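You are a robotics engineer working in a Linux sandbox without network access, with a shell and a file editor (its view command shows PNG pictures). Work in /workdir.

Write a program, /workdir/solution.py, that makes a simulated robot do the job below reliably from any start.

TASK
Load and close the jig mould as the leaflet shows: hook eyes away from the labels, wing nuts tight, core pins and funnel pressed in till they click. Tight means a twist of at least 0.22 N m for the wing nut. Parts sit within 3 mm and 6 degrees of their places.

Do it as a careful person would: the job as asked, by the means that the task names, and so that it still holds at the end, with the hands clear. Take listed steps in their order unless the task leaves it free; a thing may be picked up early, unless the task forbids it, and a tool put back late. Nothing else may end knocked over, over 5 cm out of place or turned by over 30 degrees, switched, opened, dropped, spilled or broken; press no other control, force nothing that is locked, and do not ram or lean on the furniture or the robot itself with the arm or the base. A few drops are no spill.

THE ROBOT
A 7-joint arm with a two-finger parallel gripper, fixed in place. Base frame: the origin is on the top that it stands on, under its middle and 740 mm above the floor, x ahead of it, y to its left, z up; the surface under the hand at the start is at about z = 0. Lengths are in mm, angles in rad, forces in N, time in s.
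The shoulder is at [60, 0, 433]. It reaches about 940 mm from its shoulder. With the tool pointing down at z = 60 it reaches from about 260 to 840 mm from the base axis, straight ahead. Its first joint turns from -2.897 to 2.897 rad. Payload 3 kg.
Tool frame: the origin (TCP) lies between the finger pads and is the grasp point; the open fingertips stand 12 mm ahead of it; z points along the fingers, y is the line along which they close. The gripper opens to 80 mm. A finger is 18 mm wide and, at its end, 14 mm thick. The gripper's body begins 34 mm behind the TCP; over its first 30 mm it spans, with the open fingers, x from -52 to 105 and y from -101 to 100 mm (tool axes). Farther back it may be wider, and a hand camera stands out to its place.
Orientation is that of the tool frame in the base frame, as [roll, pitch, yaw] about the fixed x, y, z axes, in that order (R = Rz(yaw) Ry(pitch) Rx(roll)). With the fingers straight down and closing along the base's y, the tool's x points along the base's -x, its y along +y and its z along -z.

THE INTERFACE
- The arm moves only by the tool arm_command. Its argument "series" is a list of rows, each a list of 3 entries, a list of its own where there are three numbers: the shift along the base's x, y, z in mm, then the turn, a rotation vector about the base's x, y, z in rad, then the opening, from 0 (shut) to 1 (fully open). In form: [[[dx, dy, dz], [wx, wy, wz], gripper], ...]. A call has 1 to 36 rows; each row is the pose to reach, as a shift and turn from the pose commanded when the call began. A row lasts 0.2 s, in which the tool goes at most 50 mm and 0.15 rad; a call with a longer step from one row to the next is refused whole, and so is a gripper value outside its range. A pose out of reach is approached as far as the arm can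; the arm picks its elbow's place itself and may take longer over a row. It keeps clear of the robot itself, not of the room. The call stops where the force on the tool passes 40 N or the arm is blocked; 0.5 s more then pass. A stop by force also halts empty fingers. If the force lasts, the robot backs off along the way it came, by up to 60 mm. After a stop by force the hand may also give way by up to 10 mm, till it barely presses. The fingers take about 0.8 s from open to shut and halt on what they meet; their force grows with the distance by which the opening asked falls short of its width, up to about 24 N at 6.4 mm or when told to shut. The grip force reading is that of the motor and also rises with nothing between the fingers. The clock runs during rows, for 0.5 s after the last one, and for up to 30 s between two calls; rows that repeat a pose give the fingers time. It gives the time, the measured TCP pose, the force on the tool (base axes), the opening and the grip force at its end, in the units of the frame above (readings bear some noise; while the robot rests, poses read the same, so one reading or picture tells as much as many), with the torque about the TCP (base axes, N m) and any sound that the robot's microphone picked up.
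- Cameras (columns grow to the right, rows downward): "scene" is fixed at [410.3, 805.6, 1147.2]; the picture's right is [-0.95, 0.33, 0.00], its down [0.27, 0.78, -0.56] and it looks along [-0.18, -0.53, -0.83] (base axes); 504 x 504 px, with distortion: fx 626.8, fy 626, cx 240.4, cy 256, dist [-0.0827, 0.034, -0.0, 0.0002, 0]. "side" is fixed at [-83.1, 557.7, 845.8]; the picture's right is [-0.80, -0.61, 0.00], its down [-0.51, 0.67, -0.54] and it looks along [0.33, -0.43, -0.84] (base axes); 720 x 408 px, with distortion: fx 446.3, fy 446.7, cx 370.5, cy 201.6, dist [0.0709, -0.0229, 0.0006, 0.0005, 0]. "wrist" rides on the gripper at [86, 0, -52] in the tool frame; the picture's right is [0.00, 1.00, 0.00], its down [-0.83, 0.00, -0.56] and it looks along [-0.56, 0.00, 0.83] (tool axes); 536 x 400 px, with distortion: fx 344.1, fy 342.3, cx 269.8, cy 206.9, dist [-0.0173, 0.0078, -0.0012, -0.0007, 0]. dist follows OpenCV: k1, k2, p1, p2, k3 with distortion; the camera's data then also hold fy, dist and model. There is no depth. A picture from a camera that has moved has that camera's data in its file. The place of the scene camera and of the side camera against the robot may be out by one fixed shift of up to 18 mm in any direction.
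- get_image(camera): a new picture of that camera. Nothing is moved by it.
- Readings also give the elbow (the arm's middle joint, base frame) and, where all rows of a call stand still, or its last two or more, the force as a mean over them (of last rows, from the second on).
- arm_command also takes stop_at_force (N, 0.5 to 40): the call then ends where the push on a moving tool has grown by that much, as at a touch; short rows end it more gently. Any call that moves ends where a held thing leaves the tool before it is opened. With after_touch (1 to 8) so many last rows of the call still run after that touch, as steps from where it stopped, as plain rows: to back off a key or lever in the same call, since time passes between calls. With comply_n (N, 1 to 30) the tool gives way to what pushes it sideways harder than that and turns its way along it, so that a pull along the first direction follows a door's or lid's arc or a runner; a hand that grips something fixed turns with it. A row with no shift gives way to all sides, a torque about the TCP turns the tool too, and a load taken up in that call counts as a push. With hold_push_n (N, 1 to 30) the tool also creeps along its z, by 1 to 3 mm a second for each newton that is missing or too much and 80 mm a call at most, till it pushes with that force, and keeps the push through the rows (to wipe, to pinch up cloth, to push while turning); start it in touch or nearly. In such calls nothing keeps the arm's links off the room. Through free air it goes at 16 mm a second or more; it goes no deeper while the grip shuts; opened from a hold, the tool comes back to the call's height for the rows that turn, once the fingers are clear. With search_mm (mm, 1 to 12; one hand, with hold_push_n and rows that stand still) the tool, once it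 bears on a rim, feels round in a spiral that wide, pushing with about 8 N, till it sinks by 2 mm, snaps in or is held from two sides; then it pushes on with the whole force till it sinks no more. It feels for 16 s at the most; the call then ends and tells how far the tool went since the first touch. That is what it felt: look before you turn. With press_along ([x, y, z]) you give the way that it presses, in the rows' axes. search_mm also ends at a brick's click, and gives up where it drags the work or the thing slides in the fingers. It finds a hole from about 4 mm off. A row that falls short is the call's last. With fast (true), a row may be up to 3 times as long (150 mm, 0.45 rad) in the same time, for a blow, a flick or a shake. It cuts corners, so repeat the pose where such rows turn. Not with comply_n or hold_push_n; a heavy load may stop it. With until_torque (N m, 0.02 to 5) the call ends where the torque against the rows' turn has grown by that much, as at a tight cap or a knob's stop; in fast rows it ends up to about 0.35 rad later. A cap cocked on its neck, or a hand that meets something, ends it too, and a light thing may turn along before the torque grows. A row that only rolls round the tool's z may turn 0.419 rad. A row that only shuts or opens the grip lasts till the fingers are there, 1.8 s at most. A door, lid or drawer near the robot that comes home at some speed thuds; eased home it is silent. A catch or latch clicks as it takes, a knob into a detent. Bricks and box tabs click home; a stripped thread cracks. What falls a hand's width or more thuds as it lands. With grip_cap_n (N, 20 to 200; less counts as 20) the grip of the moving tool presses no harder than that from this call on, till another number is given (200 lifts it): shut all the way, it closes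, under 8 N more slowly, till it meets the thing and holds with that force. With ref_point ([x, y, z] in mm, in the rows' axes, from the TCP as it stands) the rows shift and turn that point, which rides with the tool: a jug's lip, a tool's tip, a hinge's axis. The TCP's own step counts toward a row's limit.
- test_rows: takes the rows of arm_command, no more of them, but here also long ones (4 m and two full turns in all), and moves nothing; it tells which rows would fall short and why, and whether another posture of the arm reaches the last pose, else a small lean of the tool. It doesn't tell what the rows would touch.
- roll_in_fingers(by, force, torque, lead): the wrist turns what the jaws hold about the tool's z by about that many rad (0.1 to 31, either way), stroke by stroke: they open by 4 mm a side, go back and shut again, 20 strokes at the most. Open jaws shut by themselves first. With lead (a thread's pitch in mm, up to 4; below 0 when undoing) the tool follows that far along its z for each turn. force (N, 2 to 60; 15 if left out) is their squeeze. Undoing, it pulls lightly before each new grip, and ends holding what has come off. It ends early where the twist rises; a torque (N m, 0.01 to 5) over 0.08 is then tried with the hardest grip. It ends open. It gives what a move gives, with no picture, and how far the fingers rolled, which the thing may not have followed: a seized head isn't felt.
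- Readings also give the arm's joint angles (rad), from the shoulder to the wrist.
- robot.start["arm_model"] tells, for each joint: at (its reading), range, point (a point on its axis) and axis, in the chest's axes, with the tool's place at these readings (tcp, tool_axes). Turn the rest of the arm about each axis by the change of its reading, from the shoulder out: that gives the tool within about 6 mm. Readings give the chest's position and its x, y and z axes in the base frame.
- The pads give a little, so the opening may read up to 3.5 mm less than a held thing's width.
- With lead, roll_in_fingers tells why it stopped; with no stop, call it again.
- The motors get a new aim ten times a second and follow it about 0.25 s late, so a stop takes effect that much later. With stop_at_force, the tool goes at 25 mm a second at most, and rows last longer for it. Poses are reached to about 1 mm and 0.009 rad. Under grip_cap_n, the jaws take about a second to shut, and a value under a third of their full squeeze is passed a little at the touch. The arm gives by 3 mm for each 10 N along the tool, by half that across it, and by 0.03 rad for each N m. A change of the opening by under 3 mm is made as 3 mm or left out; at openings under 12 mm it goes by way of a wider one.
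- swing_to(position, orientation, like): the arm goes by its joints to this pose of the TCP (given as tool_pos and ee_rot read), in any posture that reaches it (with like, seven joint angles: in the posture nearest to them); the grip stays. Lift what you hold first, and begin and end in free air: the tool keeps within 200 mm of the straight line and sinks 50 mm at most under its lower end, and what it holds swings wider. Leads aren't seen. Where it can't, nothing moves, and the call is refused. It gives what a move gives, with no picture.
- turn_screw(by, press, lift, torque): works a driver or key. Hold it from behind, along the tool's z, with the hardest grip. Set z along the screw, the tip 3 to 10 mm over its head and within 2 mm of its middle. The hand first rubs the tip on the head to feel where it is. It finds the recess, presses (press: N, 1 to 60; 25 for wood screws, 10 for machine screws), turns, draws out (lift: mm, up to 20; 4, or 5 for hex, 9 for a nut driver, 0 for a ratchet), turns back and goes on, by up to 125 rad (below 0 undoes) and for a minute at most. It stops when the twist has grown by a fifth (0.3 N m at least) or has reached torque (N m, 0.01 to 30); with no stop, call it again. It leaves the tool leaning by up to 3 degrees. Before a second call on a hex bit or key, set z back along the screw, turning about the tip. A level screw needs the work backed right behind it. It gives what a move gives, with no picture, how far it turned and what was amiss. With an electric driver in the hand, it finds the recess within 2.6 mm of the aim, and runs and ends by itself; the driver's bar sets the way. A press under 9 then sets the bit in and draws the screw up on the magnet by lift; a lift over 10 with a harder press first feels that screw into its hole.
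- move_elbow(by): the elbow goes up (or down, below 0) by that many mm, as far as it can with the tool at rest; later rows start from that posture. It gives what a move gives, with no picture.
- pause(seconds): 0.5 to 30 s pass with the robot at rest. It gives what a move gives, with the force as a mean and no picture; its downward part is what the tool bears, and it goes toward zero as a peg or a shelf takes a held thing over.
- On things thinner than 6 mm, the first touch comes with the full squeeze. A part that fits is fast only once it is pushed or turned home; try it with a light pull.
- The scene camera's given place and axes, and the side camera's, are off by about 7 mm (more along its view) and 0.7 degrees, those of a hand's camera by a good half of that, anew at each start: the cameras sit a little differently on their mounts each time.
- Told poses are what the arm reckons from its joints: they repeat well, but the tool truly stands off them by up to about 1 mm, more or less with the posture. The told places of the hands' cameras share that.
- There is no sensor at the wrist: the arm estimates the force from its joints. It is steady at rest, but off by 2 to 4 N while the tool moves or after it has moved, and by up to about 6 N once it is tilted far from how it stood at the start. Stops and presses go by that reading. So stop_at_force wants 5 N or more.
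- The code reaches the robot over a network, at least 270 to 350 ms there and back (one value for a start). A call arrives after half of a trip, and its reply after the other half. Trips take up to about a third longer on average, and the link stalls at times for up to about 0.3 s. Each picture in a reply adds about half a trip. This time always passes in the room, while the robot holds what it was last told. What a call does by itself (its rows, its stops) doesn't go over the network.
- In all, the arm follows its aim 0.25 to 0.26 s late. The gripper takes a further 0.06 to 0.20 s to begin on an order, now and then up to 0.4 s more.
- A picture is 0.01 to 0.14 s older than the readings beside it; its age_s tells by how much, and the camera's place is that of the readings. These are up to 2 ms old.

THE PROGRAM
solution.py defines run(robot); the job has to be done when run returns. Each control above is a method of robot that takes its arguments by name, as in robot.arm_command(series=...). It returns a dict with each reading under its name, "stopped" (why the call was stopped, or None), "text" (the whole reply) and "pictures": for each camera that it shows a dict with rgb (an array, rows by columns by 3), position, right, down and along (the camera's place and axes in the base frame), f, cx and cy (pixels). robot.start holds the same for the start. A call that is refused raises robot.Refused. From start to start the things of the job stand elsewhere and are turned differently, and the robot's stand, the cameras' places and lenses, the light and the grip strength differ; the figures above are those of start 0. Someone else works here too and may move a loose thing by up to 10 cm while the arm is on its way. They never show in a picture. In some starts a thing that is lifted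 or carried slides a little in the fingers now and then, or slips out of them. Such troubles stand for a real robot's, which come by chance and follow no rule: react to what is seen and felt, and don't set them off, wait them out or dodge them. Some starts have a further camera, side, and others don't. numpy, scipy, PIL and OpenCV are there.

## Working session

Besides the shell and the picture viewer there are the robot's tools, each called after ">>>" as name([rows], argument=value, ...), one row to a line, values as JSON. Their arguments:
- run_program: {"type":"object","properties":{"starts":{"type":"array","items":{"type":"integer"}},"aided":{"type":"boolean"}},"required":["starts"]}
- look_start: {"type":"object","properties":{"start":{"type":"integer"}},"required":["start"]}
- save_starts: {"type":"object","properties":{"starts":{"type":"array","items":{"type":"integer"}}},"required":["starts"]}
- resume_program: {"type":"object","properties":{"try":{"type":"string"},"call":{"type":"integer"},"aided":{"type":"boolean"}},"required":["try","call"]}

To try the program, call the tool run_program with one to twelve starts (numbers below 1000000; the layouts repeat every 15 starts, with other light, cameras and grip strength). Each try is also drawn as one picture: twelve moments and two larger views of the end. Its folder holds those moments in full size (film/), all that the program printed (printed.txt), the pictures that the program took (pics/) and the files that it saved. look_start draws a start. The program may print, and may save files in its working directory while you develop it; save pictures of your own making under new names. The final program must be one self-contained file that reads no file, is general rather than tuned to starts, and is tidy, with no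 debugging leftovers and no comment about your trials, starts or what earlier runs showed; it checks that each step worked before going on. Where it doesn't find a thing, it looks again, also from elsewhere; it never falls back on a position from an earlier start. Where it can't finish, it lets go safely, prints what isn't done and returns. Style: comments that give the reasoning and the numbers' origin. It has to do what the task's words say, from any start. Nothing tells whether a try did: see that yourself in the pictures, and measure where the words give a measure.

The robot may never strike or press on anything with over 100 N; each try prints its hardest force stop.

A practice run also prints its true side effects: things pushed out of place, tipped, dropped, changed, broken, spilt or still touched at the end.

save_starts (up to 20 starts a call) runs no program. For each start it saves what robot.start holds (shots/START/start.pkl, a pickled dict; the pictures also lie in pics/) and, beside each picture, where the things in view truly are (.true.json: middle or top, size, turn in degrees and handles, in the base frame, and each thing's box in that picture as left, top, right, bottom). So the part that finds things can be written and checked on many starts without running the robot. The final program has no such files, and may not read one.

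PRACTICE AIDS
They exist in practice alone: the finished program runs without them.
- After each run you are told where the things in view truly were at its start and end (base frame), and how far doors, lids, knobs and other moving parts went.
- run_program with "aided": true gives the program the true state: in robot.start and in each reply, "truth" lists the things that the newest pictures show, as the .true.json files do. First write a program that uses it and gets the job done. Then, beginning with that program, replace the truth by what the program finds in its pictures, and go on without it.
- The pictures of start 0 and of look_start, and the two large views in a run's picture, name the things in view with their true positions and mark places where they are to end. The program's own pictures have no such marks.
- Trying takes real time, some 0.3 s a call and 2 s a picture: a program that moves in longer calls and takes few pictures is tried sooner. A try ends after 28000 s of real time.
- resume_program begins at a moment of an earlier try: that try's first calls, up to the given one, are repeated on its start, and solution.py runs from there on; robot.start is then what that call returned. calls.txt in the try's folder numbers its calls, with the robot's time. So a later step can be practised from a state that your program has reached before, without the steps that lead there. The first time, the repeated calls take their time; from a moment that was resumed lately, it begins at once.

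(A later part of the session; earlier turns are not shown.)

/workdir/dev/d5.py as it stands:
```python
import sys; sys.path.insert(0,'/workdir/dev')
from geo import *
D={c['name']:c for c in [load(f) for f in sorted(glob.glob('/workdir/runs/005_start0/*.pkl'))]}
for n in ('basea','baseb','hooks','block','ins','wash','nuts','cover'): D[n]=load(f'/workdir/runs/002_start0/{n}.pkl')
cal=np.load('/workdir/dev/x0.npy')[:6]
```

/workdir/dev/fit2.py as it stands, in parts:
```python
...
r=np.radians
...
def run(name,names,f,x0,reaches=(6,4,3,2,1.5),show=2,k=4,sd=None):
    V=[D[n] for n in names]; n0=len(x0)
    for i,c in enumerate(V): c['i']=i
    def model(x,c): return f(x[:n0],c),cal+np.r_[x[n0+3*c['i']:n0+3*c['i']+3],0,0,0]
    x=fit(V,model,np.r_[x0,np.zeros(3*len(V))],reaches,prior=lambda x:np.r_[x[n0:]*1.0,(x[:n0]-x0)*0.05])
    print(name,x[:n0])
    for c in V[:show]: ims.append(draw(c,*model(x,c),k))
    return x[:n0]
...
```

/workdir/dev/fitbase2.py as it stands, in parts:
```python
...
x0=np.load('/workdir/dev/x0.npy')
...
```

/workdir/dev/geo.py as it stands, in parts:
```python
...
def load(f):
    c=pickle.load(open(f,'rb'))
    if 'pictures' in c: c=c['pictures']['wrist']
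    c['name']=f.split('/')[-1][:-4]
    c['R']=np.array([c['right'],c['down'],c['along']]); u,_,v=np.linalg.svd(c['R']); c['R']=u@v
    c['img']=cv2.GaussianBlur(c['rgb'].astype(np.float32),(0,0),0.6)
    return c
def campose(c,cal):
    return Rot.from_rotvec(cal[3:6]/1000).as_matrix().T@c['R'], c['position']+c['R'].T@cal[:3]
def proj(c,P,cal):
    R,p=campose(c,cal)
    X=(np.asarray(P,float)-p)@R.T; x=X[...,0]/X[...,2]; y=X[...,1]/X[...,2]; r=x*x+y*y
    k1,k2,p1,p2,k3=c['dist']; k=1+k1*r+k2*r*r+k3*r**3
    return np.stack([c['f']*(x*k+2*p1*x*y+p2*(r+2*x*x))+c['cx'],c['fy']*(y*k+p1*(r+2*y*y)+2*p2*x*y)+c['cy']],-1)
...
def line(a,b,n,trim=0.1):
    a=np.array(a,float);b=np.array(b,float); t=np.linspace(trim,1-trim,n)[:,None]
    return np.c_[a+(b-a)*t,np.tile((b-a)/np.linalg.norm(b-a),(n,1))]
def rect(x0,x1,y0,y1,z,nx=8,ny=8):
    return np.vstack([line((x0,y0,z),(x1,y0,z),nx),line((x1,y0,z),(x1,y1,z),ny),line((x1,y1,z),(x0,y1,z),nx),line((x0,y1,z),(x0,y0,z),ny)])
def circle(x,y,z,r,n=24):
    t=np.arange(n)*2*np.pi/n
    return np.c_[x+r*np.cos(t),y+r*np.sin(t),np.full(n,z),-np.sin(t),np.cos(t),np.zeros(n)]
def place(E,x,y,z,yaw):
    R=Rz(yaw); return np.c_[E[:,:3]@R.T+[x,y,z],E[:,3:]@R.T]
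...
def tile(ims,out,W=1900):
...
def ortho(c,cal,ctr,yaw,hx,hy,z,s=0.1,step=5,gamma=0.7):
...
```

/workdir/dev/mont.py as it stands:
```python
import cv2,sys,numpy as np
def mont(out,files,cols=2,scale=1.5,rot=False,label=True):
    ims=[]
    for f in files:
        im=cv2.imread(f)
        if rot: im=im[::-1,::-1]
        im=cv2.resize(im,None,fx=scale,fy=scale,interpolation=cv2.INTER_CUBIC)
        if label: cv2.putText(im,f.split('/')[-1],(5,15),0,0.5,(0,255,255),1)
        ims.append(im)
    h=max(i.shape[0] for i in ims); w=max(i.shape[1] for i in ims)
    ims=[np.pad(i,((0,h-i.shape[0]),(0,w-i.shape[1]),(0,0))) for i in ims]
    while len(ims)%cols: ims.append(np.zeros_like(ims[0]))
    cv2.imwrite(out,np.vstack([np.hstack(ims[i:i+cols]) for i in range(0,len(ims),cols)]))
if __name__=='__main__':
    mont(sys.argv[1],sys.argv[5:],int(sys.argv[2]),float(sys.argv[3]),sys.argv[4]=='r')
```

View /workdir/view/m1.png

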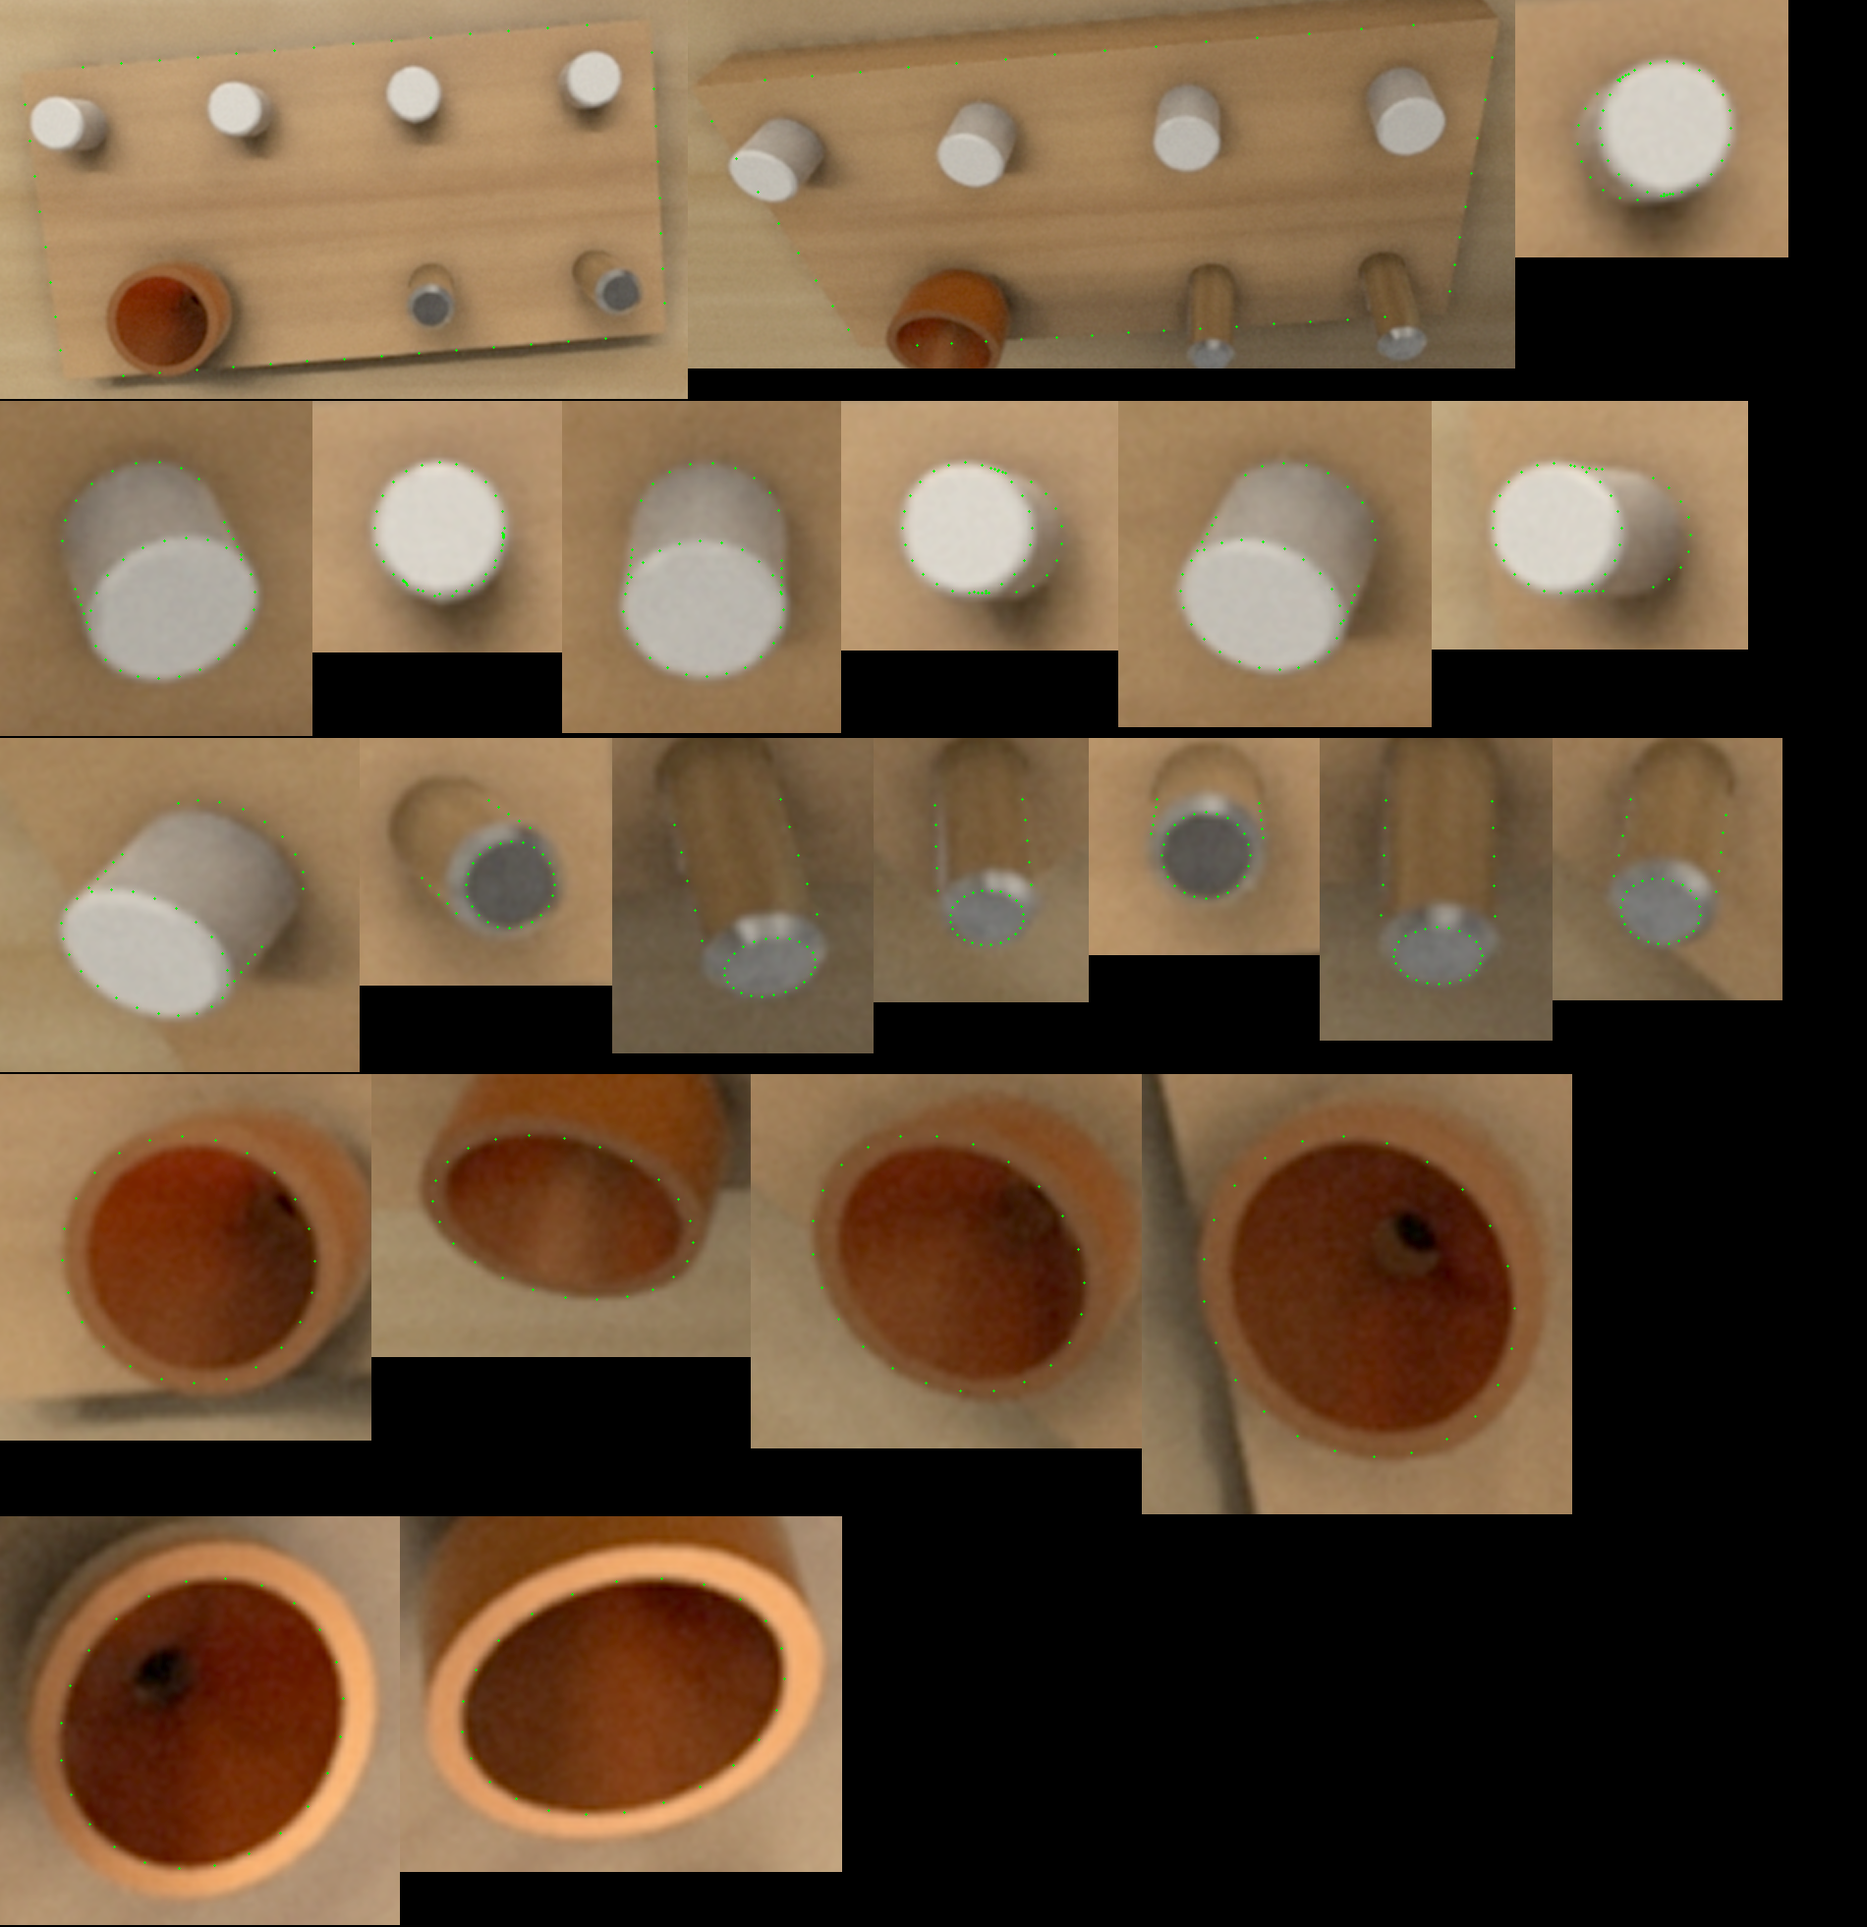

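```bash
cd /workdir; cat > dev/fit4.py <<'E'
import sys; sys.path.insert(0,'/workdir/dev')
from fit2 import *
def arc(c,x,y,z,rad,n=9,sg=1,span=1.2):
    p=campose(c,cal)[1]; t=np.arctan2(sg*(p[1]-y),sg*(p[0]-x))+np.linspace(-span,span,n)
    return np.c_[x+rad*np.cos(t),y+rad*np.sin(t),np.full(n,z),-np.sin(t),np.cos(t),np.zeros(n)]
B=['blk0','blk1','blk2','blk3','blk4','blk5']
def fun(x,c): return np.vstack([circle(x[0],x[1],x[2],x[3])])
x=run('funnel',B,fun,[367.3,-294.5,40,12.5],(4,3,2,1.5),0,5)
def fun(x,c): return np.vstack([circle(x[0],x[1],x[2],x[3]),circle(x[0],x[1],x[2],x[4])])
x=run('funnel',B,fun,[*x[:3],x[3]+2.5,x[3]],(2,1.5),2,4)
N=['nt0','nt1','nt2','nt3','nt4']
def nut(x,c): return np.vstack([circle(x[0],x[1],x[2],x[3]),arc(c,x[0],x[1],0,x[4])])
x=run('nut',N,nut,[314,334,10,4.3,8],(3,2,1.5),5,6)
x2=run('nut',N,nut,[335,413,10,4.3,8],(3,2,1.5),0,6)
tile(ims,'/workdir/view/m1.png')
# side view rectified in the wing plane
def plane(c,o,u,v,hu,v0,v1,s=0.08):
    us=np.arange(-hu,hu,s); vs=np.arange(v1,v0,-s); U,V=np.meshgrid(us,vs)
    P=np.array(o)+U[...,None]*np.array(u)+V[...,None]*np.array(v)
    uv=proj(c,P,cal).astype(np.float32)
    im=cv2.remap(c['rgb'][:,:,::-1].copy(),uv[...,0],uv[...,1],cv2.INTER_CUBIC)
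    im=np.clip(255*(im/255.)**0.6,0,255).astype(np.uint8)
    for a in range(-50,51,5):
        for b in range(-50,51,5): cv2.circle(im,(int((a+hu)/s),int((v1-b)/s)),2,(0,255,255),-1)
    return im
o=[]
for xx,yaw in((x,-49),(x2,-106)):
  for n in N:
    c=D[n]; u=np.array([np.cos(r(yaw)),np.sin(r(yaw)),0]); nn=np.array([-u[1],u[0],0]); d=campose(c,cal)[1]-[xx[0],xx[1],10]; d/=np.linalg.norm(d)
    if abs(d@nn)>0.5: o.append(plane(c,np.array([xx[0],xx[1],0])+1.7*np.sign(d@nn)*nn,u,(0,0,1),24,-8,28)); print(n,d@nn)
o.append(ortho(D['nt2'],cal,x2,r(-106),24,14,20,0.08)); o.append(ortho(D['nt2'],cal,x,r(-49),24,14,20,0.08))
tile(o,'/workdir/view/m2.png')
E
python3 dev/fit4.py
```

```text
n [24, 21, 24, 24, 24, 24] mad [0.04 0.26 0.13 0.06 0.06 0.04]
funnel [ 367.55 -293.89   37.8    12.35]
n [47, 45, 46, 45, 48, 48] mad [0.06 0.12 0.12 0.07 0.06 0.08]
funnel [ 367.61 -293.9    37.74   15.     12.35]
n [28, 27, 31, 31, 31] mad [0.06 0.13 0.28 0.2  0.22]
nut [313.8  333.83   9.56   4.58   7.76]
n [29, 31, 30, 29, 32] mad [0.05 0.16 0.25 0.32 0.16]
nut [334.7  412.72   9.84   4.32   7.85]
nt0 0.6003044968370542
nt3 -0.6139130223657696
nt0 0.5387594176996577
nt1 0.612764669745393
```

View /workdir/view/m2.png

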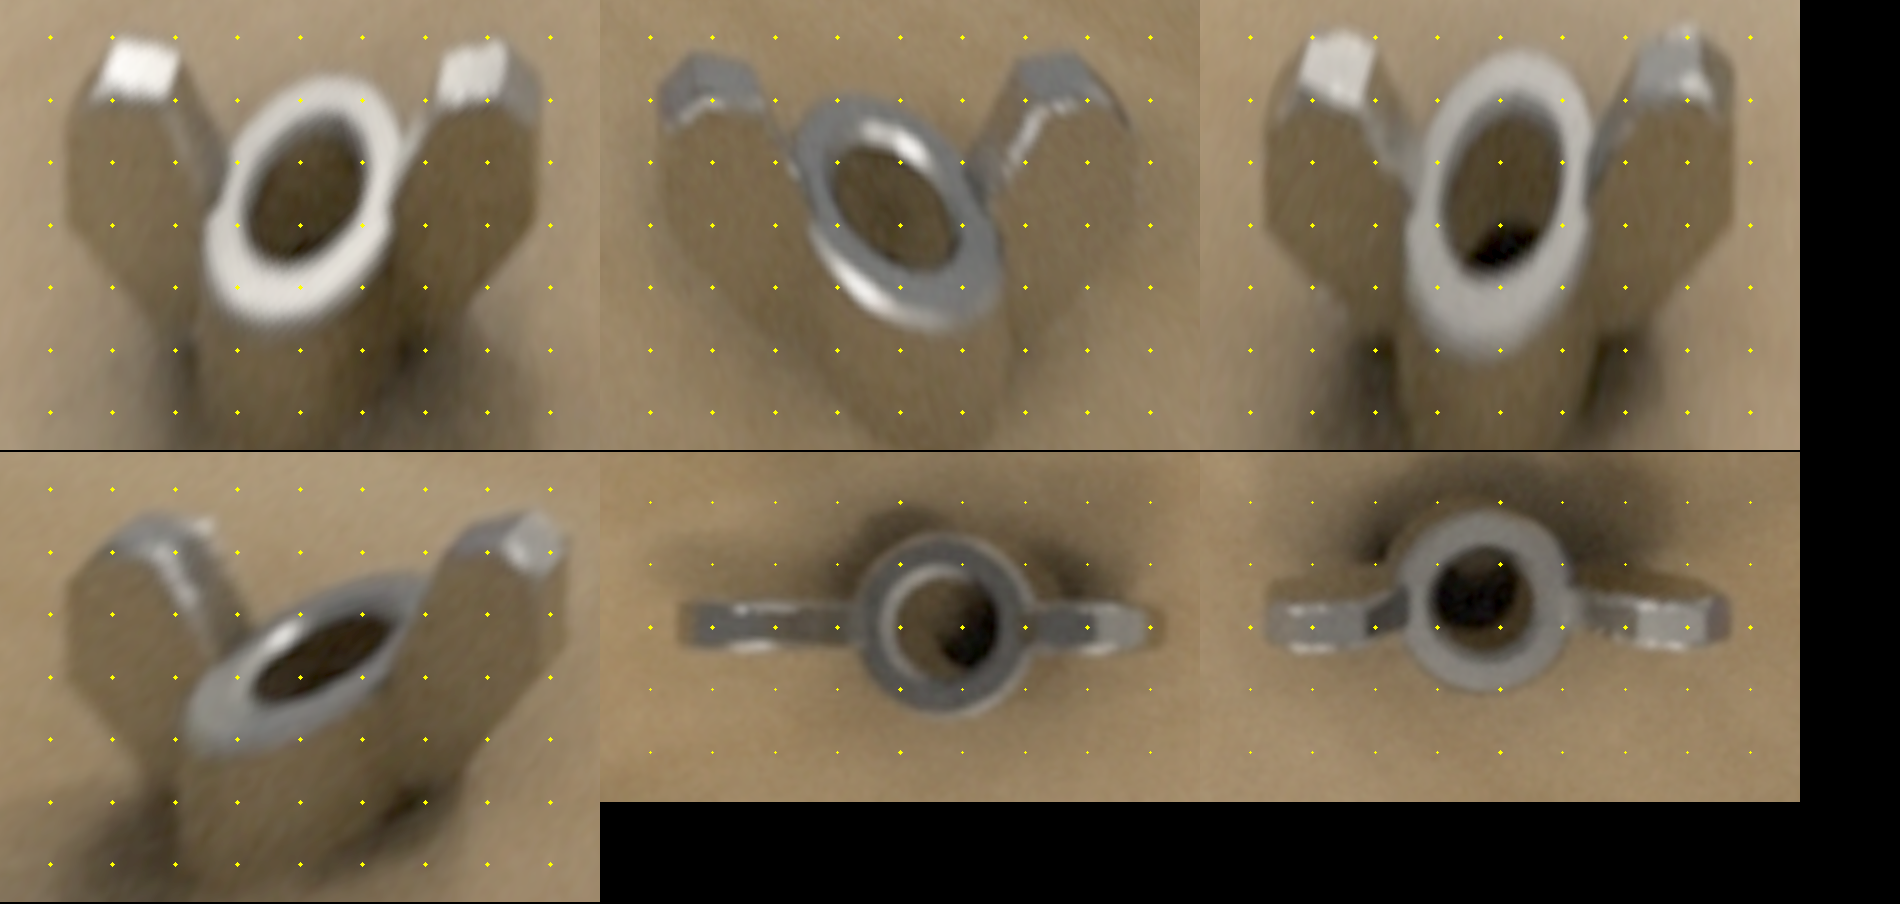

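```bash
cd /workdir; python3 -c "
import numpy as np
np.set_printoptions(precision=2,suppress=True,linewidth=170)
print(np.load('dev/x0.npy')[:20]); print(np.load('dev/x1.npy')[:30])"; cat dev/fitbase2.py | head -40; python3 dev/fit2.py | grep -v '^n'; tail -20 runs/006_start0/printed.txt | cut -c1-250
```

```text
[  0.47   2.11   0.14  -2.08  -3.11   3.36 245.04  64.39  25.76 -90.03  16.68 -36.5   36.81  17.68 -52.09 -39.26 113.05  24.07   6.22  48.02]
[  0.39   2.44  -0.41   0.96  -4.08   3.37 245.82  64.58  26.06 -90.08  16.68 -36.44  36.62  17.88 -39.27 113.05  24.05   6.22 129.93  52.05  -0.31   0.35  -0.58   3.32
   1.46   0.36   0.13   0.5    0.02   3.79]
import sys; sys.path.insert(0,'/workdir/dev')
from geo import *
V=[load(f) for f in sorted(glob.glob('/workdir/runs/005_start0/b[0-9][0-9].pkl'))]+[load(f'/workdir/runs/005_start0/pl{i}.pkl') for i in range(3)]
V+=[load(f'/workdir/runs/002_start0/{n}.pkl') for n in ('basea','baseb')]
def base(g):
    pw,py0,py1,lw,ly1,hx,hy,hr,L,W=g
    E=[rect(-L,L,-W,W,0,20,10)]
    for k in range(4):
        x=(k-1.5)*48
        E+=[rect(x-pw,x+pw,py0,py1,0,4,8),rect(x-lw,x+lw,-50.5,ly1,0,5,3)[5:]]
    E+=[circle(s*hx,hy,0,hr) for s in(-1,1)]
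    return np.vstack(E)
g0=[16.6,-36.6,36.6,18,-39.5,113,24,6.3,130,52]
for i,c in enumerate(V): c['i']=i
x0=np.load('/workdir/dev/x0.npy')
def model(x,c): return place(base(x[10:20]),x[6],x[7],x[8],np.radians(x[9])),x[:6]+x[20+6*c['i']:26+6*c['i']]
x=np.r_[x0[:10],g0,np.zeros(6*len(V))]
x=fit(V,model,x,(3,2,1.5),prior=lambda x:x[20:]*np.tile([.5,.5,.5,.1,.1,.1],len(V)))
print(x[:20]); 
for c in V:
    d=x[20+6*c['i']:26+6*c['i']]; print(c['name'],d, c['R'].T@d[:3], c['R'].T@d[3:])
np.save('/workdir/dev/x1.npy',x)
tile([draw(c,*model(x,c),3,False) for c in [V[4],V[15]]],'/workdir/view/m1.png',1610)
cover [420.96  61.42  10.08 -86.83  38.09 112.95  24.02   6.26 112.97 -19.96   4.67  -4.95  23.18   1.95   0.02 -10.02  21.07  15.94   6.23]
ins [388.27 280.57  17.75 -68.72  16.04  36.05  -2.97  14.88  11.68 -31.66  29.19 -20.05   5.69   0.12]
ins [176.04 349.6   17.45 -69.87  15.94  36.02  -3.15  14.98  11.87 -32.05  29.26 -20.08   5.69   0.29]
washer [189.74 420.63   7.3   10.89   4.4 ]
stud [225.18 177.35  63.35   3.05   3.5    3.3 ]
stud [225.65 -48.64  62.98   3.88   3.87   3.95]
grip 0 0.0 19.3 25.0
z 15 min x, yaw pi 200.0 yaw pi/2 250.0
z 30 min x, yaw pi 200.0 yaw pi/2 250.0
z 50 min x, yaw pi 198.4 yaw pi/2 248.4
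z 56 min x, yaw pi 198.4 yaw pi/2 246.9
z 60 min x, yaw pi 164.1 yaw pi/2 246.9
z 64 min x, yaw pi 164.1 yaw pi/2 242.2
z 70 min x, yaw pi 157.8 yaw pi/2 171.9
z 80 min x, yaw pi 156.2 yaw pi/2 170.3
turn [ 330. -200.  140.] 3.14 0.0 err 0.4 0.003 None 64.5 [-1.339, 0.265, 0.473, 2.813, -0.908, 0.147, -3.119]
z 15 min -y, yaw pi 231.2
z 30 min -y, yaw pi 232.8
z 50 min -y, yaw pi 232.8
grip 0.3 23.9 0.1 72.6
turn [400.   0. 250.] 3.14 0.0 err 0.3 0.005 None 76.4 [-0.728, -0.342, 0.848, 2.887, 0.511, 0.546, -3.499]
turn [400. 200. 400.] 1.57 0.0 err 0.9 0.008 None 80.6 [-0.62, -0.867, 1.033, 2.536, 0.756, 1.262, -1.651]
[-14.8, 468.4, 561.3] [-15.108 468.474 561.16 ]
[-14.7, 468.3, 561.6] [-15.108 468.474 561.16 ]
[-14.8, 468.2, 560.9] [-15.108 468.474 561.16 ]
[-15.1, 468.5, 560.9] [-15.108 468.474 561.16 ]
```

```bash
cd /workdir; cat > dev/base1.py <<'E'
import numpy as np, cv2, json, pickle, time
from scipy.spatial.transform import Rotation as Rot
np.set_printoptions(precision=2,suppress=True,linewidth=170)
pi=np.pi; rad=np.radians
def Rz(a): return Rot.from_euler('z',a).as_matrix()
def down(yaw=0.0, lean=0.0):
    return Rz(yaw)@np.diag([-1,1,-1.])@Rot.from_euler('y',lean).as_matrix()
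def L(x): return [float(v) for v in x]
class Arm:
    def __init__(s,robot):
        s.r=robot; s.last=robot.start; s.g=min(1,max(0,s.last['width']/80)) if s.last['gripper_force']<5 else 0.; s.sync()
        s.yaw=(np.arctan2(-s.R[0,1],s.R[1,1])+0.5)%(2*pi)-0.5; s.lean=0
    def sync(s): s.cp=s.p; s.cR=s.R
    @property
    def p(s): return np.array(s.last['tool_pos'],float)
    @property
    def R(s): return Rot.from_euler('xyz',s.last['ee_rot']).as_matrix()
    def log(s,tag,extra=''):
        l=s.last; t=l['text']; snd=[x for x in t.split('\n') if 'sound' in x.lower() or 'heard' in x.lower()]
        print(tag,s.p,'e',s.p-s.cp,np.round(1000*Rot.from_matrix(s.R@s.cR.T).as_rotvec()),'F',l['force'],'w',l['width'],l['gripper_force'],l['stopped'] or '',snd or '',extra)
    def mv(s,p=None,yaw=None,lean=None,g=None,step=45,tag=None,hold=0,**kw):
        p=s.cp if p is None else np.array(p,float); yaw=s.yaw if yaw is None else yaw; lean=s.lean if lean is None else lean
        if g is not None: s.g=g
        m=int(np.ceil(max(abs(yaw-s.yaw)/2.5,1e-9))); p0=s.cp; y0=s.yaw; l0=s.lean
        for j in range(1,m+1):
            pp=p0+(p-p0)*j/m; y=y0+(yaw-y0)*j/m; l=l0+(lean-l0)*j/m
            n=int(np.ceil(max(np.linalg.norm(pp-s.cp)/step,(abs(y-s.yaw)+abs(l-s.lean))/0.13,1)))
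            rows=[[L((pp-s.cp)*k/n),L(Rot.from_matrix(down(s.yaw+(y-s.yaw)*k/n,s.lean+(l-s.lean)*k/n)@s.cR.T).as_rotvec()),float(s.g)] for k in range(1,n+1)]
            s.last=s.r.arm_command(series=rows+rows[-1:]*hold,**kw)
            s.cp=pp; s.cR=down(y,l); s.yaw=y; s.lean=l
        if tag or s.last['stopped']: s.log(tag or 'mv')
        if s.last['stopped'] or np.linalg.norm(s.p-s.cp)>1.5: s.sync()
    def z(s,z,**kw): s.mv([s.cp[0],s.cp[1],z],**kw)
    def grip(s,w,tag='grip',**kw):
        s.g=w/80; s.last=s.r.arm_command(series=[[[0,0,0],[0,0,0],float(s.g)]],**kw)
        if tag: s.log(tag)
    def still(s,n,tag='still',**kw):
        s.last=s.r.arm_command(series=[[[0,0,0],[0,0,0],float(s.g)]]*n,**kw); s.log(tag); print(s.last['text'][:600]); s.sync()
    def shot(s,name,cam='wrist'):
        r=s.r.get_image(camera=cam); c=r['pictures'][cam]
        c.update(tool_pos=s.last['tool_pos'],ee_rot=s.last['ee_rot'],q=s.last['joint angles'],width=s.last['width'])
        pickle.dump(c,open(f'{name}.pkl','wb')); cv2.imwrite(f'{name}.png',c['rgb'][:,:,::-1]); return r
def at(pose,x,y,z): return np.r_[np.array(pose[:2])+Rz(rad(pose[2]))[:2,:2]@[x,y],z]
def hy(pose): return rad(pose[2]+270)
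BASE=(245.2,64.5,-90.05)
INS=[(176.04,349.6,-69.87),(388.27,280.57,-68.72),(433,347,-102),(162,242,-67)]
HK=[(206,-156,-107),(192,-202,-107),(178,-248,-107),(165,-294,-107)]
E
cat dev/base1.py > solution.py; cat >> solution.py <<'E'
def run(robot):
    a=Arm(robot)
    a.mv([330,-220,160],0); a.mv([330,-200,140],pi); a.mv([330,100,130])
    for k in (1,2):
        P=INS[k]
        a.mv(at(P,0,-14,100),hy(P),g=55/80,tag='over'); a.z(50); a.shot(f'i{k}a'); a.z(22,tag='down',stop_at_force=8)
        a.grip(0); a.shot(f'i{k}b'); a.z(70,tag='up'); a.shot(f'i{k}c')
        x=(k-1.5)*48
        a.mv(at(BASE,x,-14,90),hy(BASE),tag='at'); a.z(60,tag='d'); a.z(53,tag='d');a.shot(f'i{k}d')
        a.z(30,step=3,stop_at_force=8,tag='in'); a.shot(f'i{k}e')
        a.grip(36); a.shot(f'i{k}f'); a.z(90,tag='up'); a.shot(f'i{k}g')
E
```

```text
(no output)
```

>>> run_program(starts=[0], aided=true)

```text
start 0: the program ran to its end; ended at 54 s after 40 calls; force stops 0; side effects: none; picture: runs/007_start0/film.png
truly, at the start (base frame, mm): mould base middle [245.0, 65.0, 32.0], turned -90.0 degrees; cavity insert middle [176.0, 350.0, 9.0], turned -70.0 degrees; heavy jig hook middle [206.0, -156.0, 19.0], turned -107.0 degrees; cavity insert middle [388.0, 281.0, 9.0], turned -69.0 degrees; heavy jig hook middle [192.0, -202.0, 19.0], turned -107.0 degrees; cavity insert middle [433.0, 347.0, 9.0], turned -102.0 degrees; heavy jig hook middle [178.0, -248.0, 19.0], turned -107.0 degrees; cavity insert middle [162.0, 242.0, 9.0], turned -67.0 degrees; heavy jig hook middle [165.0, -294.0, 19.0], turned -107.0 degrees; dowel pin middle [358.0, -174.0, 27.0], turned -85.0 degrees; dowel pin middle [361.0, -222.0, 27.0], turned -85.0 degrees; mould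 cover middle [421.0, 62.0, 16.0], turned -87.0 degrees; thick washer middle [190.0, 421.0, 4.0], turned -96.0 degrees; thick washer middle [256.0, 437.0, 4.0], turned -118.0 degrees; wing nut middle [314.0, 334.0, 11.0], turned -49.0 degrees; wing nut middle [335.0, 413.0, 11.0], turned -106.0 degrees
truly, at the end (base frame, mm): mould base middle [245.0, 65.0, 32.0], turned -90.0 degrees; cavity insert middle [176.0, 350.0, 9.0], turned -70.0 degrees; heavy jig hook middle [206.0, -156.0, 19.0], turned -107.0 degrees; cavity insert middle [245.0, 89.0, 30.0], turned -90.0 degrees; cavity insert middle [245.0, 41.0, 31.0], turned -90.0 degrees; cavity insert middle [162.0, 242.0, 9.0], turned -67.0 degrees; dowel pin middle [358.0, -174.0, 27.0], turned -85.0 degrees; dowel pin middle [361.0, -222.0, 27.0], turned -85.0 degrees; mould cover middle [421.0, 62.0, 16.0], turned -87.0 degrees; thick washer middle [190.0, 421.0, 4.0], turned -96.0 degrees; thick washer middle [256.0, 437.0, 4.0], turned -118.0 degrees; wing nut middle [314.0, 334.0, 11.0], turned -49.0 degrees; wing nut middle [335.0, 413.0, 11.0], turned -106.0 degrees; core pin middle [303.0, -178.0, 21.0], turned -85.0 degrees; core pin middle [307.0, -226.0, 21.0], turned -85.0 degrees; core pin middle [311.0, -274.0, 21.0], turned -85.0 degrees
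over [374.8 275.7 100. ] e [-0.42  0.21  0.  ] [-0.  2.  1.] F [-1.2, -1.2, 0.1] w 55.1 0.1   
down [375.6 275.4  21.6] e [ 0.38 -0.09 -0.4 ] [1. 2. 1.] F [-0.2, -0.7, 0.5] w 55.1 0.0   
grip [375.7 275.4  21.8] e [ 0.48 -0.09 -0.2 ] [1. 2. 1.] F [-0.3, -0.7, 0.5] w 31.5 23.5   
up [375.1 275.3  70. ] e [-0.12 -0.19  0.  ] [1. 2. 1.] F [-1.3, 0.4, -1.0] w 31.5 23.8   
at [230.7  89.   90. ] e [-0.52  0.49  0.  ] [-1.  2. -1.] F [-0.7, 0.5, -1.6] w 31.5 24.3   
d [231.5  88.9  58.9] e [ 0.28  0.39 -1.1 ] [-1.  2. -1.] F [-0.7, -0.4, -1.0] w 31.5 23.7   
d [231.1  88.3  52.7] e [-0.12 -0.21 -0.3 ] [-1.  2.  1.] F [-1.1, -0.5, 0.1] w 31.5 23.9   
in [230.9  88.8  42.7] e [-0.32  0.29 12.7 ] [-1.  0.  1.] F [-0.1, -0.3, -5.2] w 31.5 24.0 stopped in row 6: the force on the tool changed by as much as was asked; the commanded pose now lies on the row's line, as far along as the tool got  
grip [230.9  88.8  42.7] e [0. 0. 0.] [0. 2. 0.] F [0.3, -0.5, -0.4] w 35.7 0.1   
up [230.6  88.8  91.4] e [-0.3  0.   1.4] [-1.  2.  1.] F [0.5, -0.9, -1.2] w 35.7 0.0   
over [419.4 349.8 101.8] e [ 0.09 -0.11  1.8 ] [ 2.  2. -4.] F [0.3, -0.3, 0.7] w 54.7 0.1   
down [419.1 349.8  22.2] e [-0.3  0.   0.2] [-3. -5.  5.] F [-2.0, -1.8, -0.3] w 54.7 0.0   
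grip [419.1 349.8  22.3] e [-0.3  0.   0.3] [-3. -5.  5.] F [-2.0, -2.0, 0.0] w 31.5 24.7   
up [419.5 349.6  69.9] e [ 0.1 -0.2 -0.1] [-3. -5.  5.] F [-2.2, -0.1, -1.2] w 31.5 24.4   
at [230.3  40.5  89.8] e [-0.88 -0.01 -0.2 ] [-4. -5. -3.] F [1.0, 0.8, -1.4] w 31.5 24.0   
d [231.   40.3  59.7] e [-0.18 -0.21 -0.3 ] [-4. -5.  1.] F [-0.8, -0.2, 0.0] w 31.5 24.1   
d [231.2  40.   52.6] e [ 0.02 -0.51 -0.4 ] [-4. -5.  1.] F [-2.1, -0.5, -0.6] w 31.5 24.3   
in [231.   41.   43.7] e [-0.18  0.49 13.7 ] [-4. -5.  1.] F [-0.3, -0.6, -4.7] w 31.5 23.6 stopped in row 5: the force on the tool changed by as much as was asked; the commanded pose now lies on the row's line, as far along as the tool got  
grip [231.5  40.   44.9] e [ 0.5 -1.   1.2] [-0.  0.  2.] F [-0.5, -0.4, -0.3] w 35.7 0.0   
up [230.9  40.7  91. ] e [-0.1 -0.3  1. ] [-1.  4.  1.] F [0.4, 0.3, -0.3] w 35.7 0.0
```

```bash
cd /workdir; R=runs/007_start0; python3 dev/mont.py view/m1.png 3 1.15 r $R/i1a.png $R/i1c.png $R/i1d.png $R/i2d.png $R/i2e.png $R/i2g.png; cat $R/calls.txt | tail -5 | cut -c1-200
```

```text
36 49.8 s get_image
37 51.2 s arm_command
38 51.5 s get_image
39 52.9 s arm_command
40 53.3 s get_image
```

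View /workdir/view/m1.png

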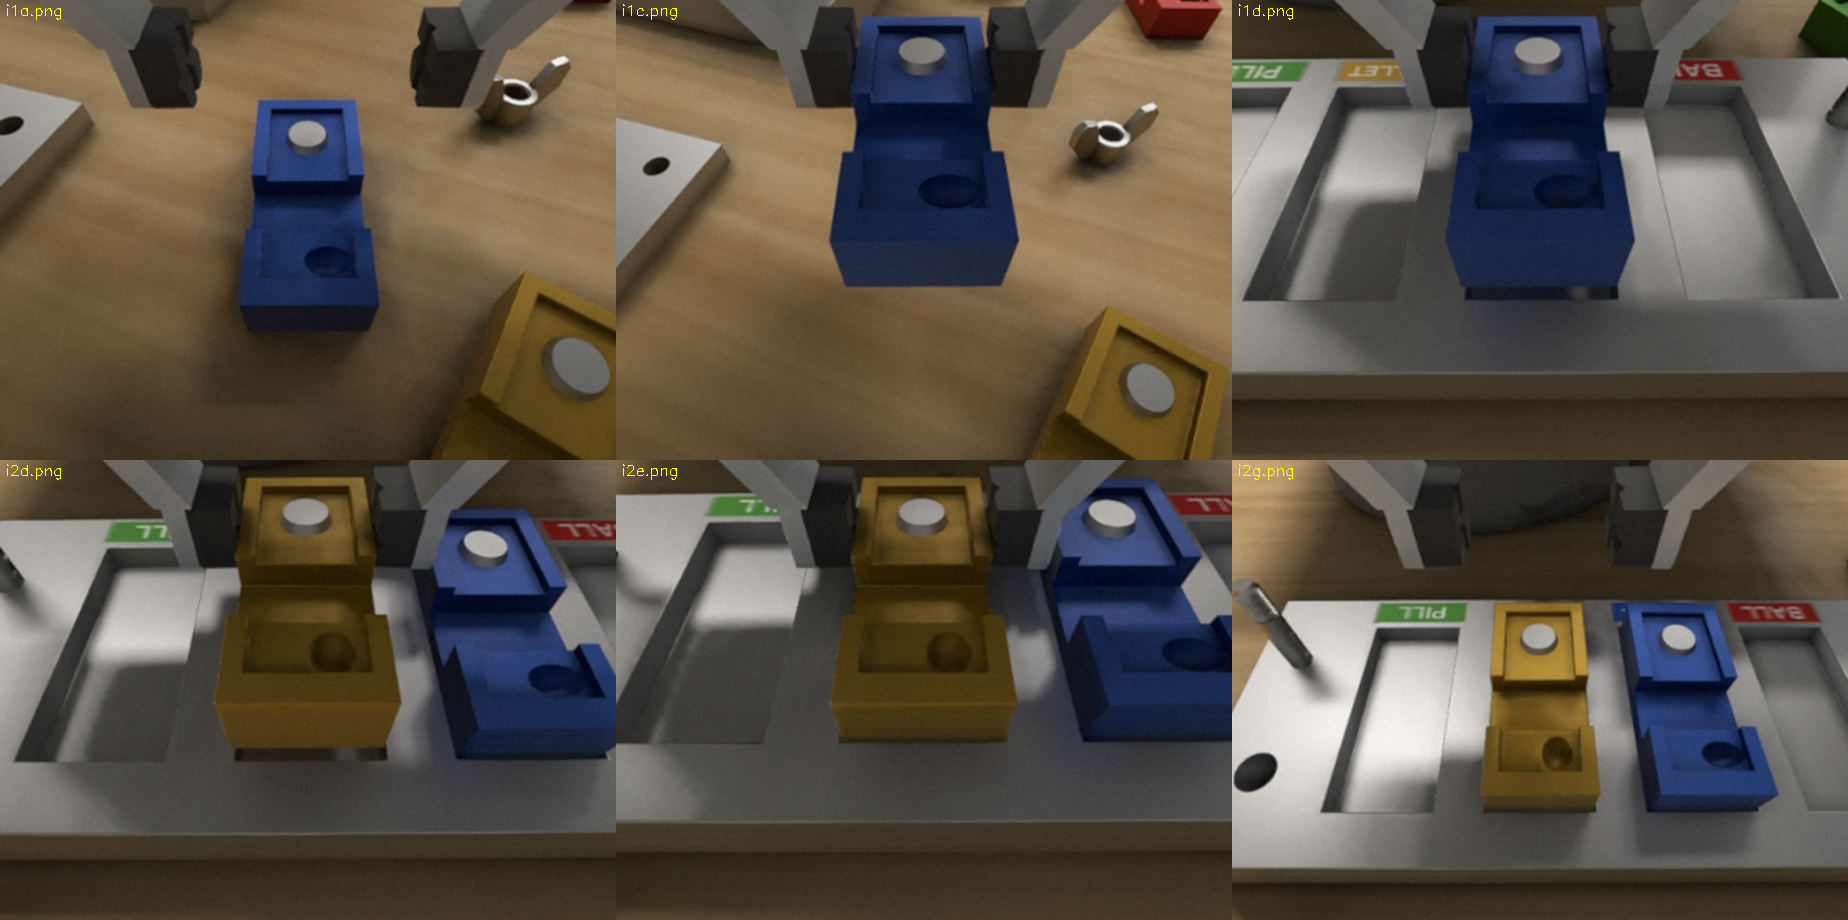

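```bash
cd /workdir; cat > dev/fit5.py <<'E'
import sys; sys.path.insert(0,'/workdir/dev')
from fit2 import *
for f in glob.glob('/workdir/runs/007_start0/*.pkl'):
    c=load(f); D[c['name']]=c
def ins(x,c):
    w,L,a,b,rw,r0,r1,py,pr,pz=16,36,-3,15,11.7,-31.8,29.2,-20,5.7,0
    E=[line((-w,L,0),(w,L,0),8),line((-w,-L,0),(w,-L,0),8)]+[line((s*w,y0,0),(s*w,y1,0),8) for s in(-1,1) for y0,y1 in((-L,a),(b,L))]+[line((s*rw,y0,0),(s*rw,y1,0),6) for s in(-1,1) for y0,y1 in((r0,a),(b,r1))]
    E+=[line((-rw,y,0),(rw,y,0),6) for y in(r0,r1)]+[line((s*rw,y,0),(s*w,y,0),2,0.35) for s in(-1,1) for y in(a,b)]+[circle(0,py,pz,pr)]
    return place(np.vstack(E),x[0],x[1],x[2],r(x[3]))
run('blue',['i1g','i2g','i1f'],ins,[245,88.5,39.5,-90],(4,3,2,1.5),0)
run('yellow',['i2g','i2f'],ins,[245,40.5,39.5,-90],(4,3,2,1.5),0)
# pocket floor
def pk(x,c):
    E=[]
    for k in (0,3):
        xx=(k-1.5)*48; s=np.sign(xx)
        E+=[line((xx-16.65,-36.6,x[3]),(xx+16.65,-36.6,x[3]),8),line((xx+s*16.65,-36.6,x[3]),(xx+s*16.65,36.6,x[3]),8),rect(xx-16.65,xx+16.65,-36.6,36.6,0,4,8)]
    return place(np.vstack(E),x[0],x[1],x[2],r(-90.05))
run('pocket',['b11','b10','b12','b31'],pk,[245.2,64.5,25.9,-5],(4,3,2,1.5),2,3)
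tile(ims,'/workdir/view/m1.png')
E
python3 dev/fit5.py
```

```text
n [114, 113, 110] mad [0.2  0.29 0.21]
blue [245.24  88.23  39.01 -90.09]
n [115, 105] mad [0.23 0.22]
yellow [245.14  40.26  39.48 -89.86]
n [79, 80, 79, 44] mad [0.24 0.19 0.27 0.19]
pocket [245.24  64.27  25.84  -7.99]
```

```bash
cd /workdir; cat dev/base1.py > solution.py; cat >> solution.py <<'E'
def run(robot):
    a=Arm(robot)
    a.grip(0,tag=None)
    for k in (2,1):
        x=(k-1.5)*48
        a.mv(at(BASE,x,-20,70)); a.z(54)
        for z in (51,50,49,48,47,46,45,44,43,42):
            a.cp=a.cp; a.last=robot.arm_command(series=[[[0,0,z-a.cp[2]],[0,0,0],0.]]); a.cp=np.r_[a.cp[:2],z]; a.log('p%d'%z)
        a.z(70)
    a.grip(80); a.z(90); a.shot('after'); print(a.last['text'])
E
```

```text
(no output)
```

>>> resume_program(try="runs/007_start0", call=39, aided=true)

```text
start 0: the program ran to its end; ended at 85 s after 30 calls; force stops 0; side effects: none; picture: runs/008_start0/film.png
truly, at the start (base frame, mm): mould base middle [245.0, 65.0, 32.0], turned -90.0 degrees; cavity insert middle [176.0, 350.0, 9.0], turned -70.0 degrees; heavy jig hook middle [206.0, -156.0, 19.0], turned -107.0 degrees; cavity insert middle [388.0, 281.0, 9.0], turned -69.0 degrees; heavy jig hook middle [192.0, -202.0, 19.0], turned -107.0 degrees; cavity insert middle [433.0, 347.0, 9.0], turned -102.0 degrees; heavy jig hook middle [178.0, -248.0, 19.0], turned -107.0 degrees; cavity insert middle [162.0, 242.0, 9.0], turned -67.0 degrees; heavy jig hook middle [165.0, -294.0, 19.0], turned -107.0 degrees; dowel pin middle [358.0, -174.0, 27.0], turned -85.0 degrees; dowel pin middle [361.0, -222.0, 27.0], turned -85.0 degrees; mould cover middle [421.0, 62.0, 16.0], turned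 -87.0 degrees; thick washer middle [190.0, 421.0, 4.0], turned -96.0 degrees; thick washer middle [256.0, 437.0, 4.0], turned -118.0 degrees; wing nut middle [314.0, 334.0, 11.0], turned -49.0 degrees; wing nut middle [335.0, 413.0, 11.0], turned -106.0 degrees
truly, at the end (base frame, mm): mould base middle [245.0, 65.0, 32.0], turned -90.0 degrees; cavity insert middle [176.0, 350.0, 9.0], turned -70.0 degrees; heavy jig hook middle [206.0, -156.0, 19.0], turned -107.0 degrees; cavity insert middle [245.0, 89.0, 28.0], turned -90.0 degrees; cavity insert middle [245.0, 41.0, 28.0], turned -90.0 degrees; cavity insert middle [162.0, 242.0, 9.0], turned -67.0 degrees; dowel pin middle [358.0, -174.0, 27.0], turned -85.0 degrees; dowel pin middle [361.0, -222.0, 27.0], turned -85.0 degrees; mould cover middle [421.0, 62.0, 16.0], turned -87.0 degrees; thick washer middle [190.0, 421.0, 4.0], turned -96.0 degrees; thick washer middle [256.0, 437.0, 4.0], turned -118.0 degrees; wing nut middle [314.0, 334.0, 11.0], turned -49.0 degrees; wing nut middle [335.0, 413.0, 11.0], turned -106.0 degrees; core pin middle [303.0, -178.0, 21.0], turned -85.0 degrees; core pin middle [307.0, -226.0, 21.0], turned -85.0 degrees; core pin middle [311.0, -274.0, 21.0], turned -85.0 degrees
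p51 [225.4  40.5  51.8] e [ 0.22 -0.02  0.8 ] [1. 3. 0.] F [-0.2, -0.2, 1.3] w 0.0 19.2   
p50 [225.4  40.5  51.7] e [ 0.22 -0.02  1.7 ] [1. 2. 0.] F [0.2, -0.7, 6.7] w 0.0 19.1   
p49 [225.5  40.6  51. ] e [0.32 0.08 2.  ] [1. 2. 0.] F [0.2, -1.7, 7.5] w 0.0 18.9   
p48 [225.5  40.6  51. ] e [0.32 0.08 3.  ] [1. 2. 0.] F [-0.2, -1.7, 8.0] w 0.0 18.7   
p47 [225.2  40.8  49.7] e [0.02 0.28 2.7 ] [-0.  4.  0.] F [-2.5, -0.7, 8.4] w 0.0 19.0   
p46 [225.2  40.8  49.3] e [0.02 0.28 3.3 ] [-0.  4.  0.] F [-2.6, -1.1, 9.0] w 0.0 19.0   
p45 [225.2  40.8  49.2] e [0.02 0.28 4.2 ] [-0.  4.  0.] F [-2.5, -1.5, 12.9] w 0.0 18.3   
p44 [225.2  40.6  48.9] e [0.02 0.08 4.9 ] [-0.  2.  0.] F [-2.2, -1.4, 15.5] w 0.0 19.0   
p43 [225.1  40.6  48.8] e [-0.08  0.08  5.8 ] [-0. -3.  0.] F [0.1, -2.5, 20.1] w 0.0 19.1   
p42 [225.1  40.6  48.8] e [-0.08  0.08  6.8 ] [-0. -5.  0.] F [0.3, -2.1, 23.4] w 0.0 18.6   
p51 [225.8  87.8  51.3] e [ 0.58 -0.72  0.3 ] [-1.  0.  0.] F [0.9, -1.1, 0.8] w 0.0 18.9   
p50 [225.7  87.9  51.3] e [ 0.48 -0.62  1.3 ] [-1.  2.  0.] F [1.2, -1.2, 4.0] w 0.0 18.7   
p49 [225.6  87.9  51. ] e [ 0.38 -0.62  2.  ] [-2.  0.  0.] F [1.3, -1.5, 6.4] w 0.0 18.9   
p48 [225.5  87.6  50.4] e [ 0.28 -0.92  2.4 ] [-1.  0.  0.] F [1.4, -1.6, 8.8] w 0.0 18.5   
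p47 [225.5  87.6  50.4] e [ 0.28 -0.92  3.4 ] [-2.  0.  0.] F [0.3, -5.0, 11.0] w 0.0 18.6   
p46 [225.5  87.6  50.3] e [ 0.28 -0.92  4.3 ] [-2.  0.  0.] F [0.6, -5.5, 14.0] w 0.0 18.7   
p45 [225.4  87.7  49.3] e [ 0.18 -0.82  4.3 ] [-2.  0. -2.] F [0.2, -5.8, 13.5] w 0.0 18.4   
p44 [225.2  87.5  48.8] e [-0.02 -1.02  4.8 ] [-2. -2. -2.] F [0.9, -6.2, 14.5] w 0.0 19.0   
p43 [225.2  87.5  48.8] e [-0.02 -1.02  5.8 ] [-4. -2. -1.] F [1.6, -6.2, 19.4] w 0.0 18.5   
p42 [225.3  87.6  48.6] e [ 0.08 -0.92  6.6 ] [-4. -3. -1.] F [2.2, -6.5, 22.8] w 0.0 18.7   
grip [225.   88.   69.6] e [-0.22 -0.52 -0.4 ] [ 2. -0.  0.] F [0.7, -0.2, -0.6] w 80.2 0.0   
time_s: 84.3
tool_pos: [225.4, 87.8, 90.3]
ee_rot: [-3.142, 0.001, -0.002]
force: [-1.0, -1.1, 0.0]
torque: [0.27, -0.15, -0.02]
width: 80.2
gripper_force: 0.0
joint angles: [-0.609, 0.501, 0.562, 2.911, -2.222, 0.326, -0.997]
elbow: [260.0, -86.0, 676.9]
joints allow a turn about the tool's z of: [0.524, -1.396]
chest position: [-0.2, 0.1, 433.0]
chest axes: [[1.0, 0.0, 0.0], [0.0, 1.0, 0.0], [0.0, 0.0, 1.0]]
```

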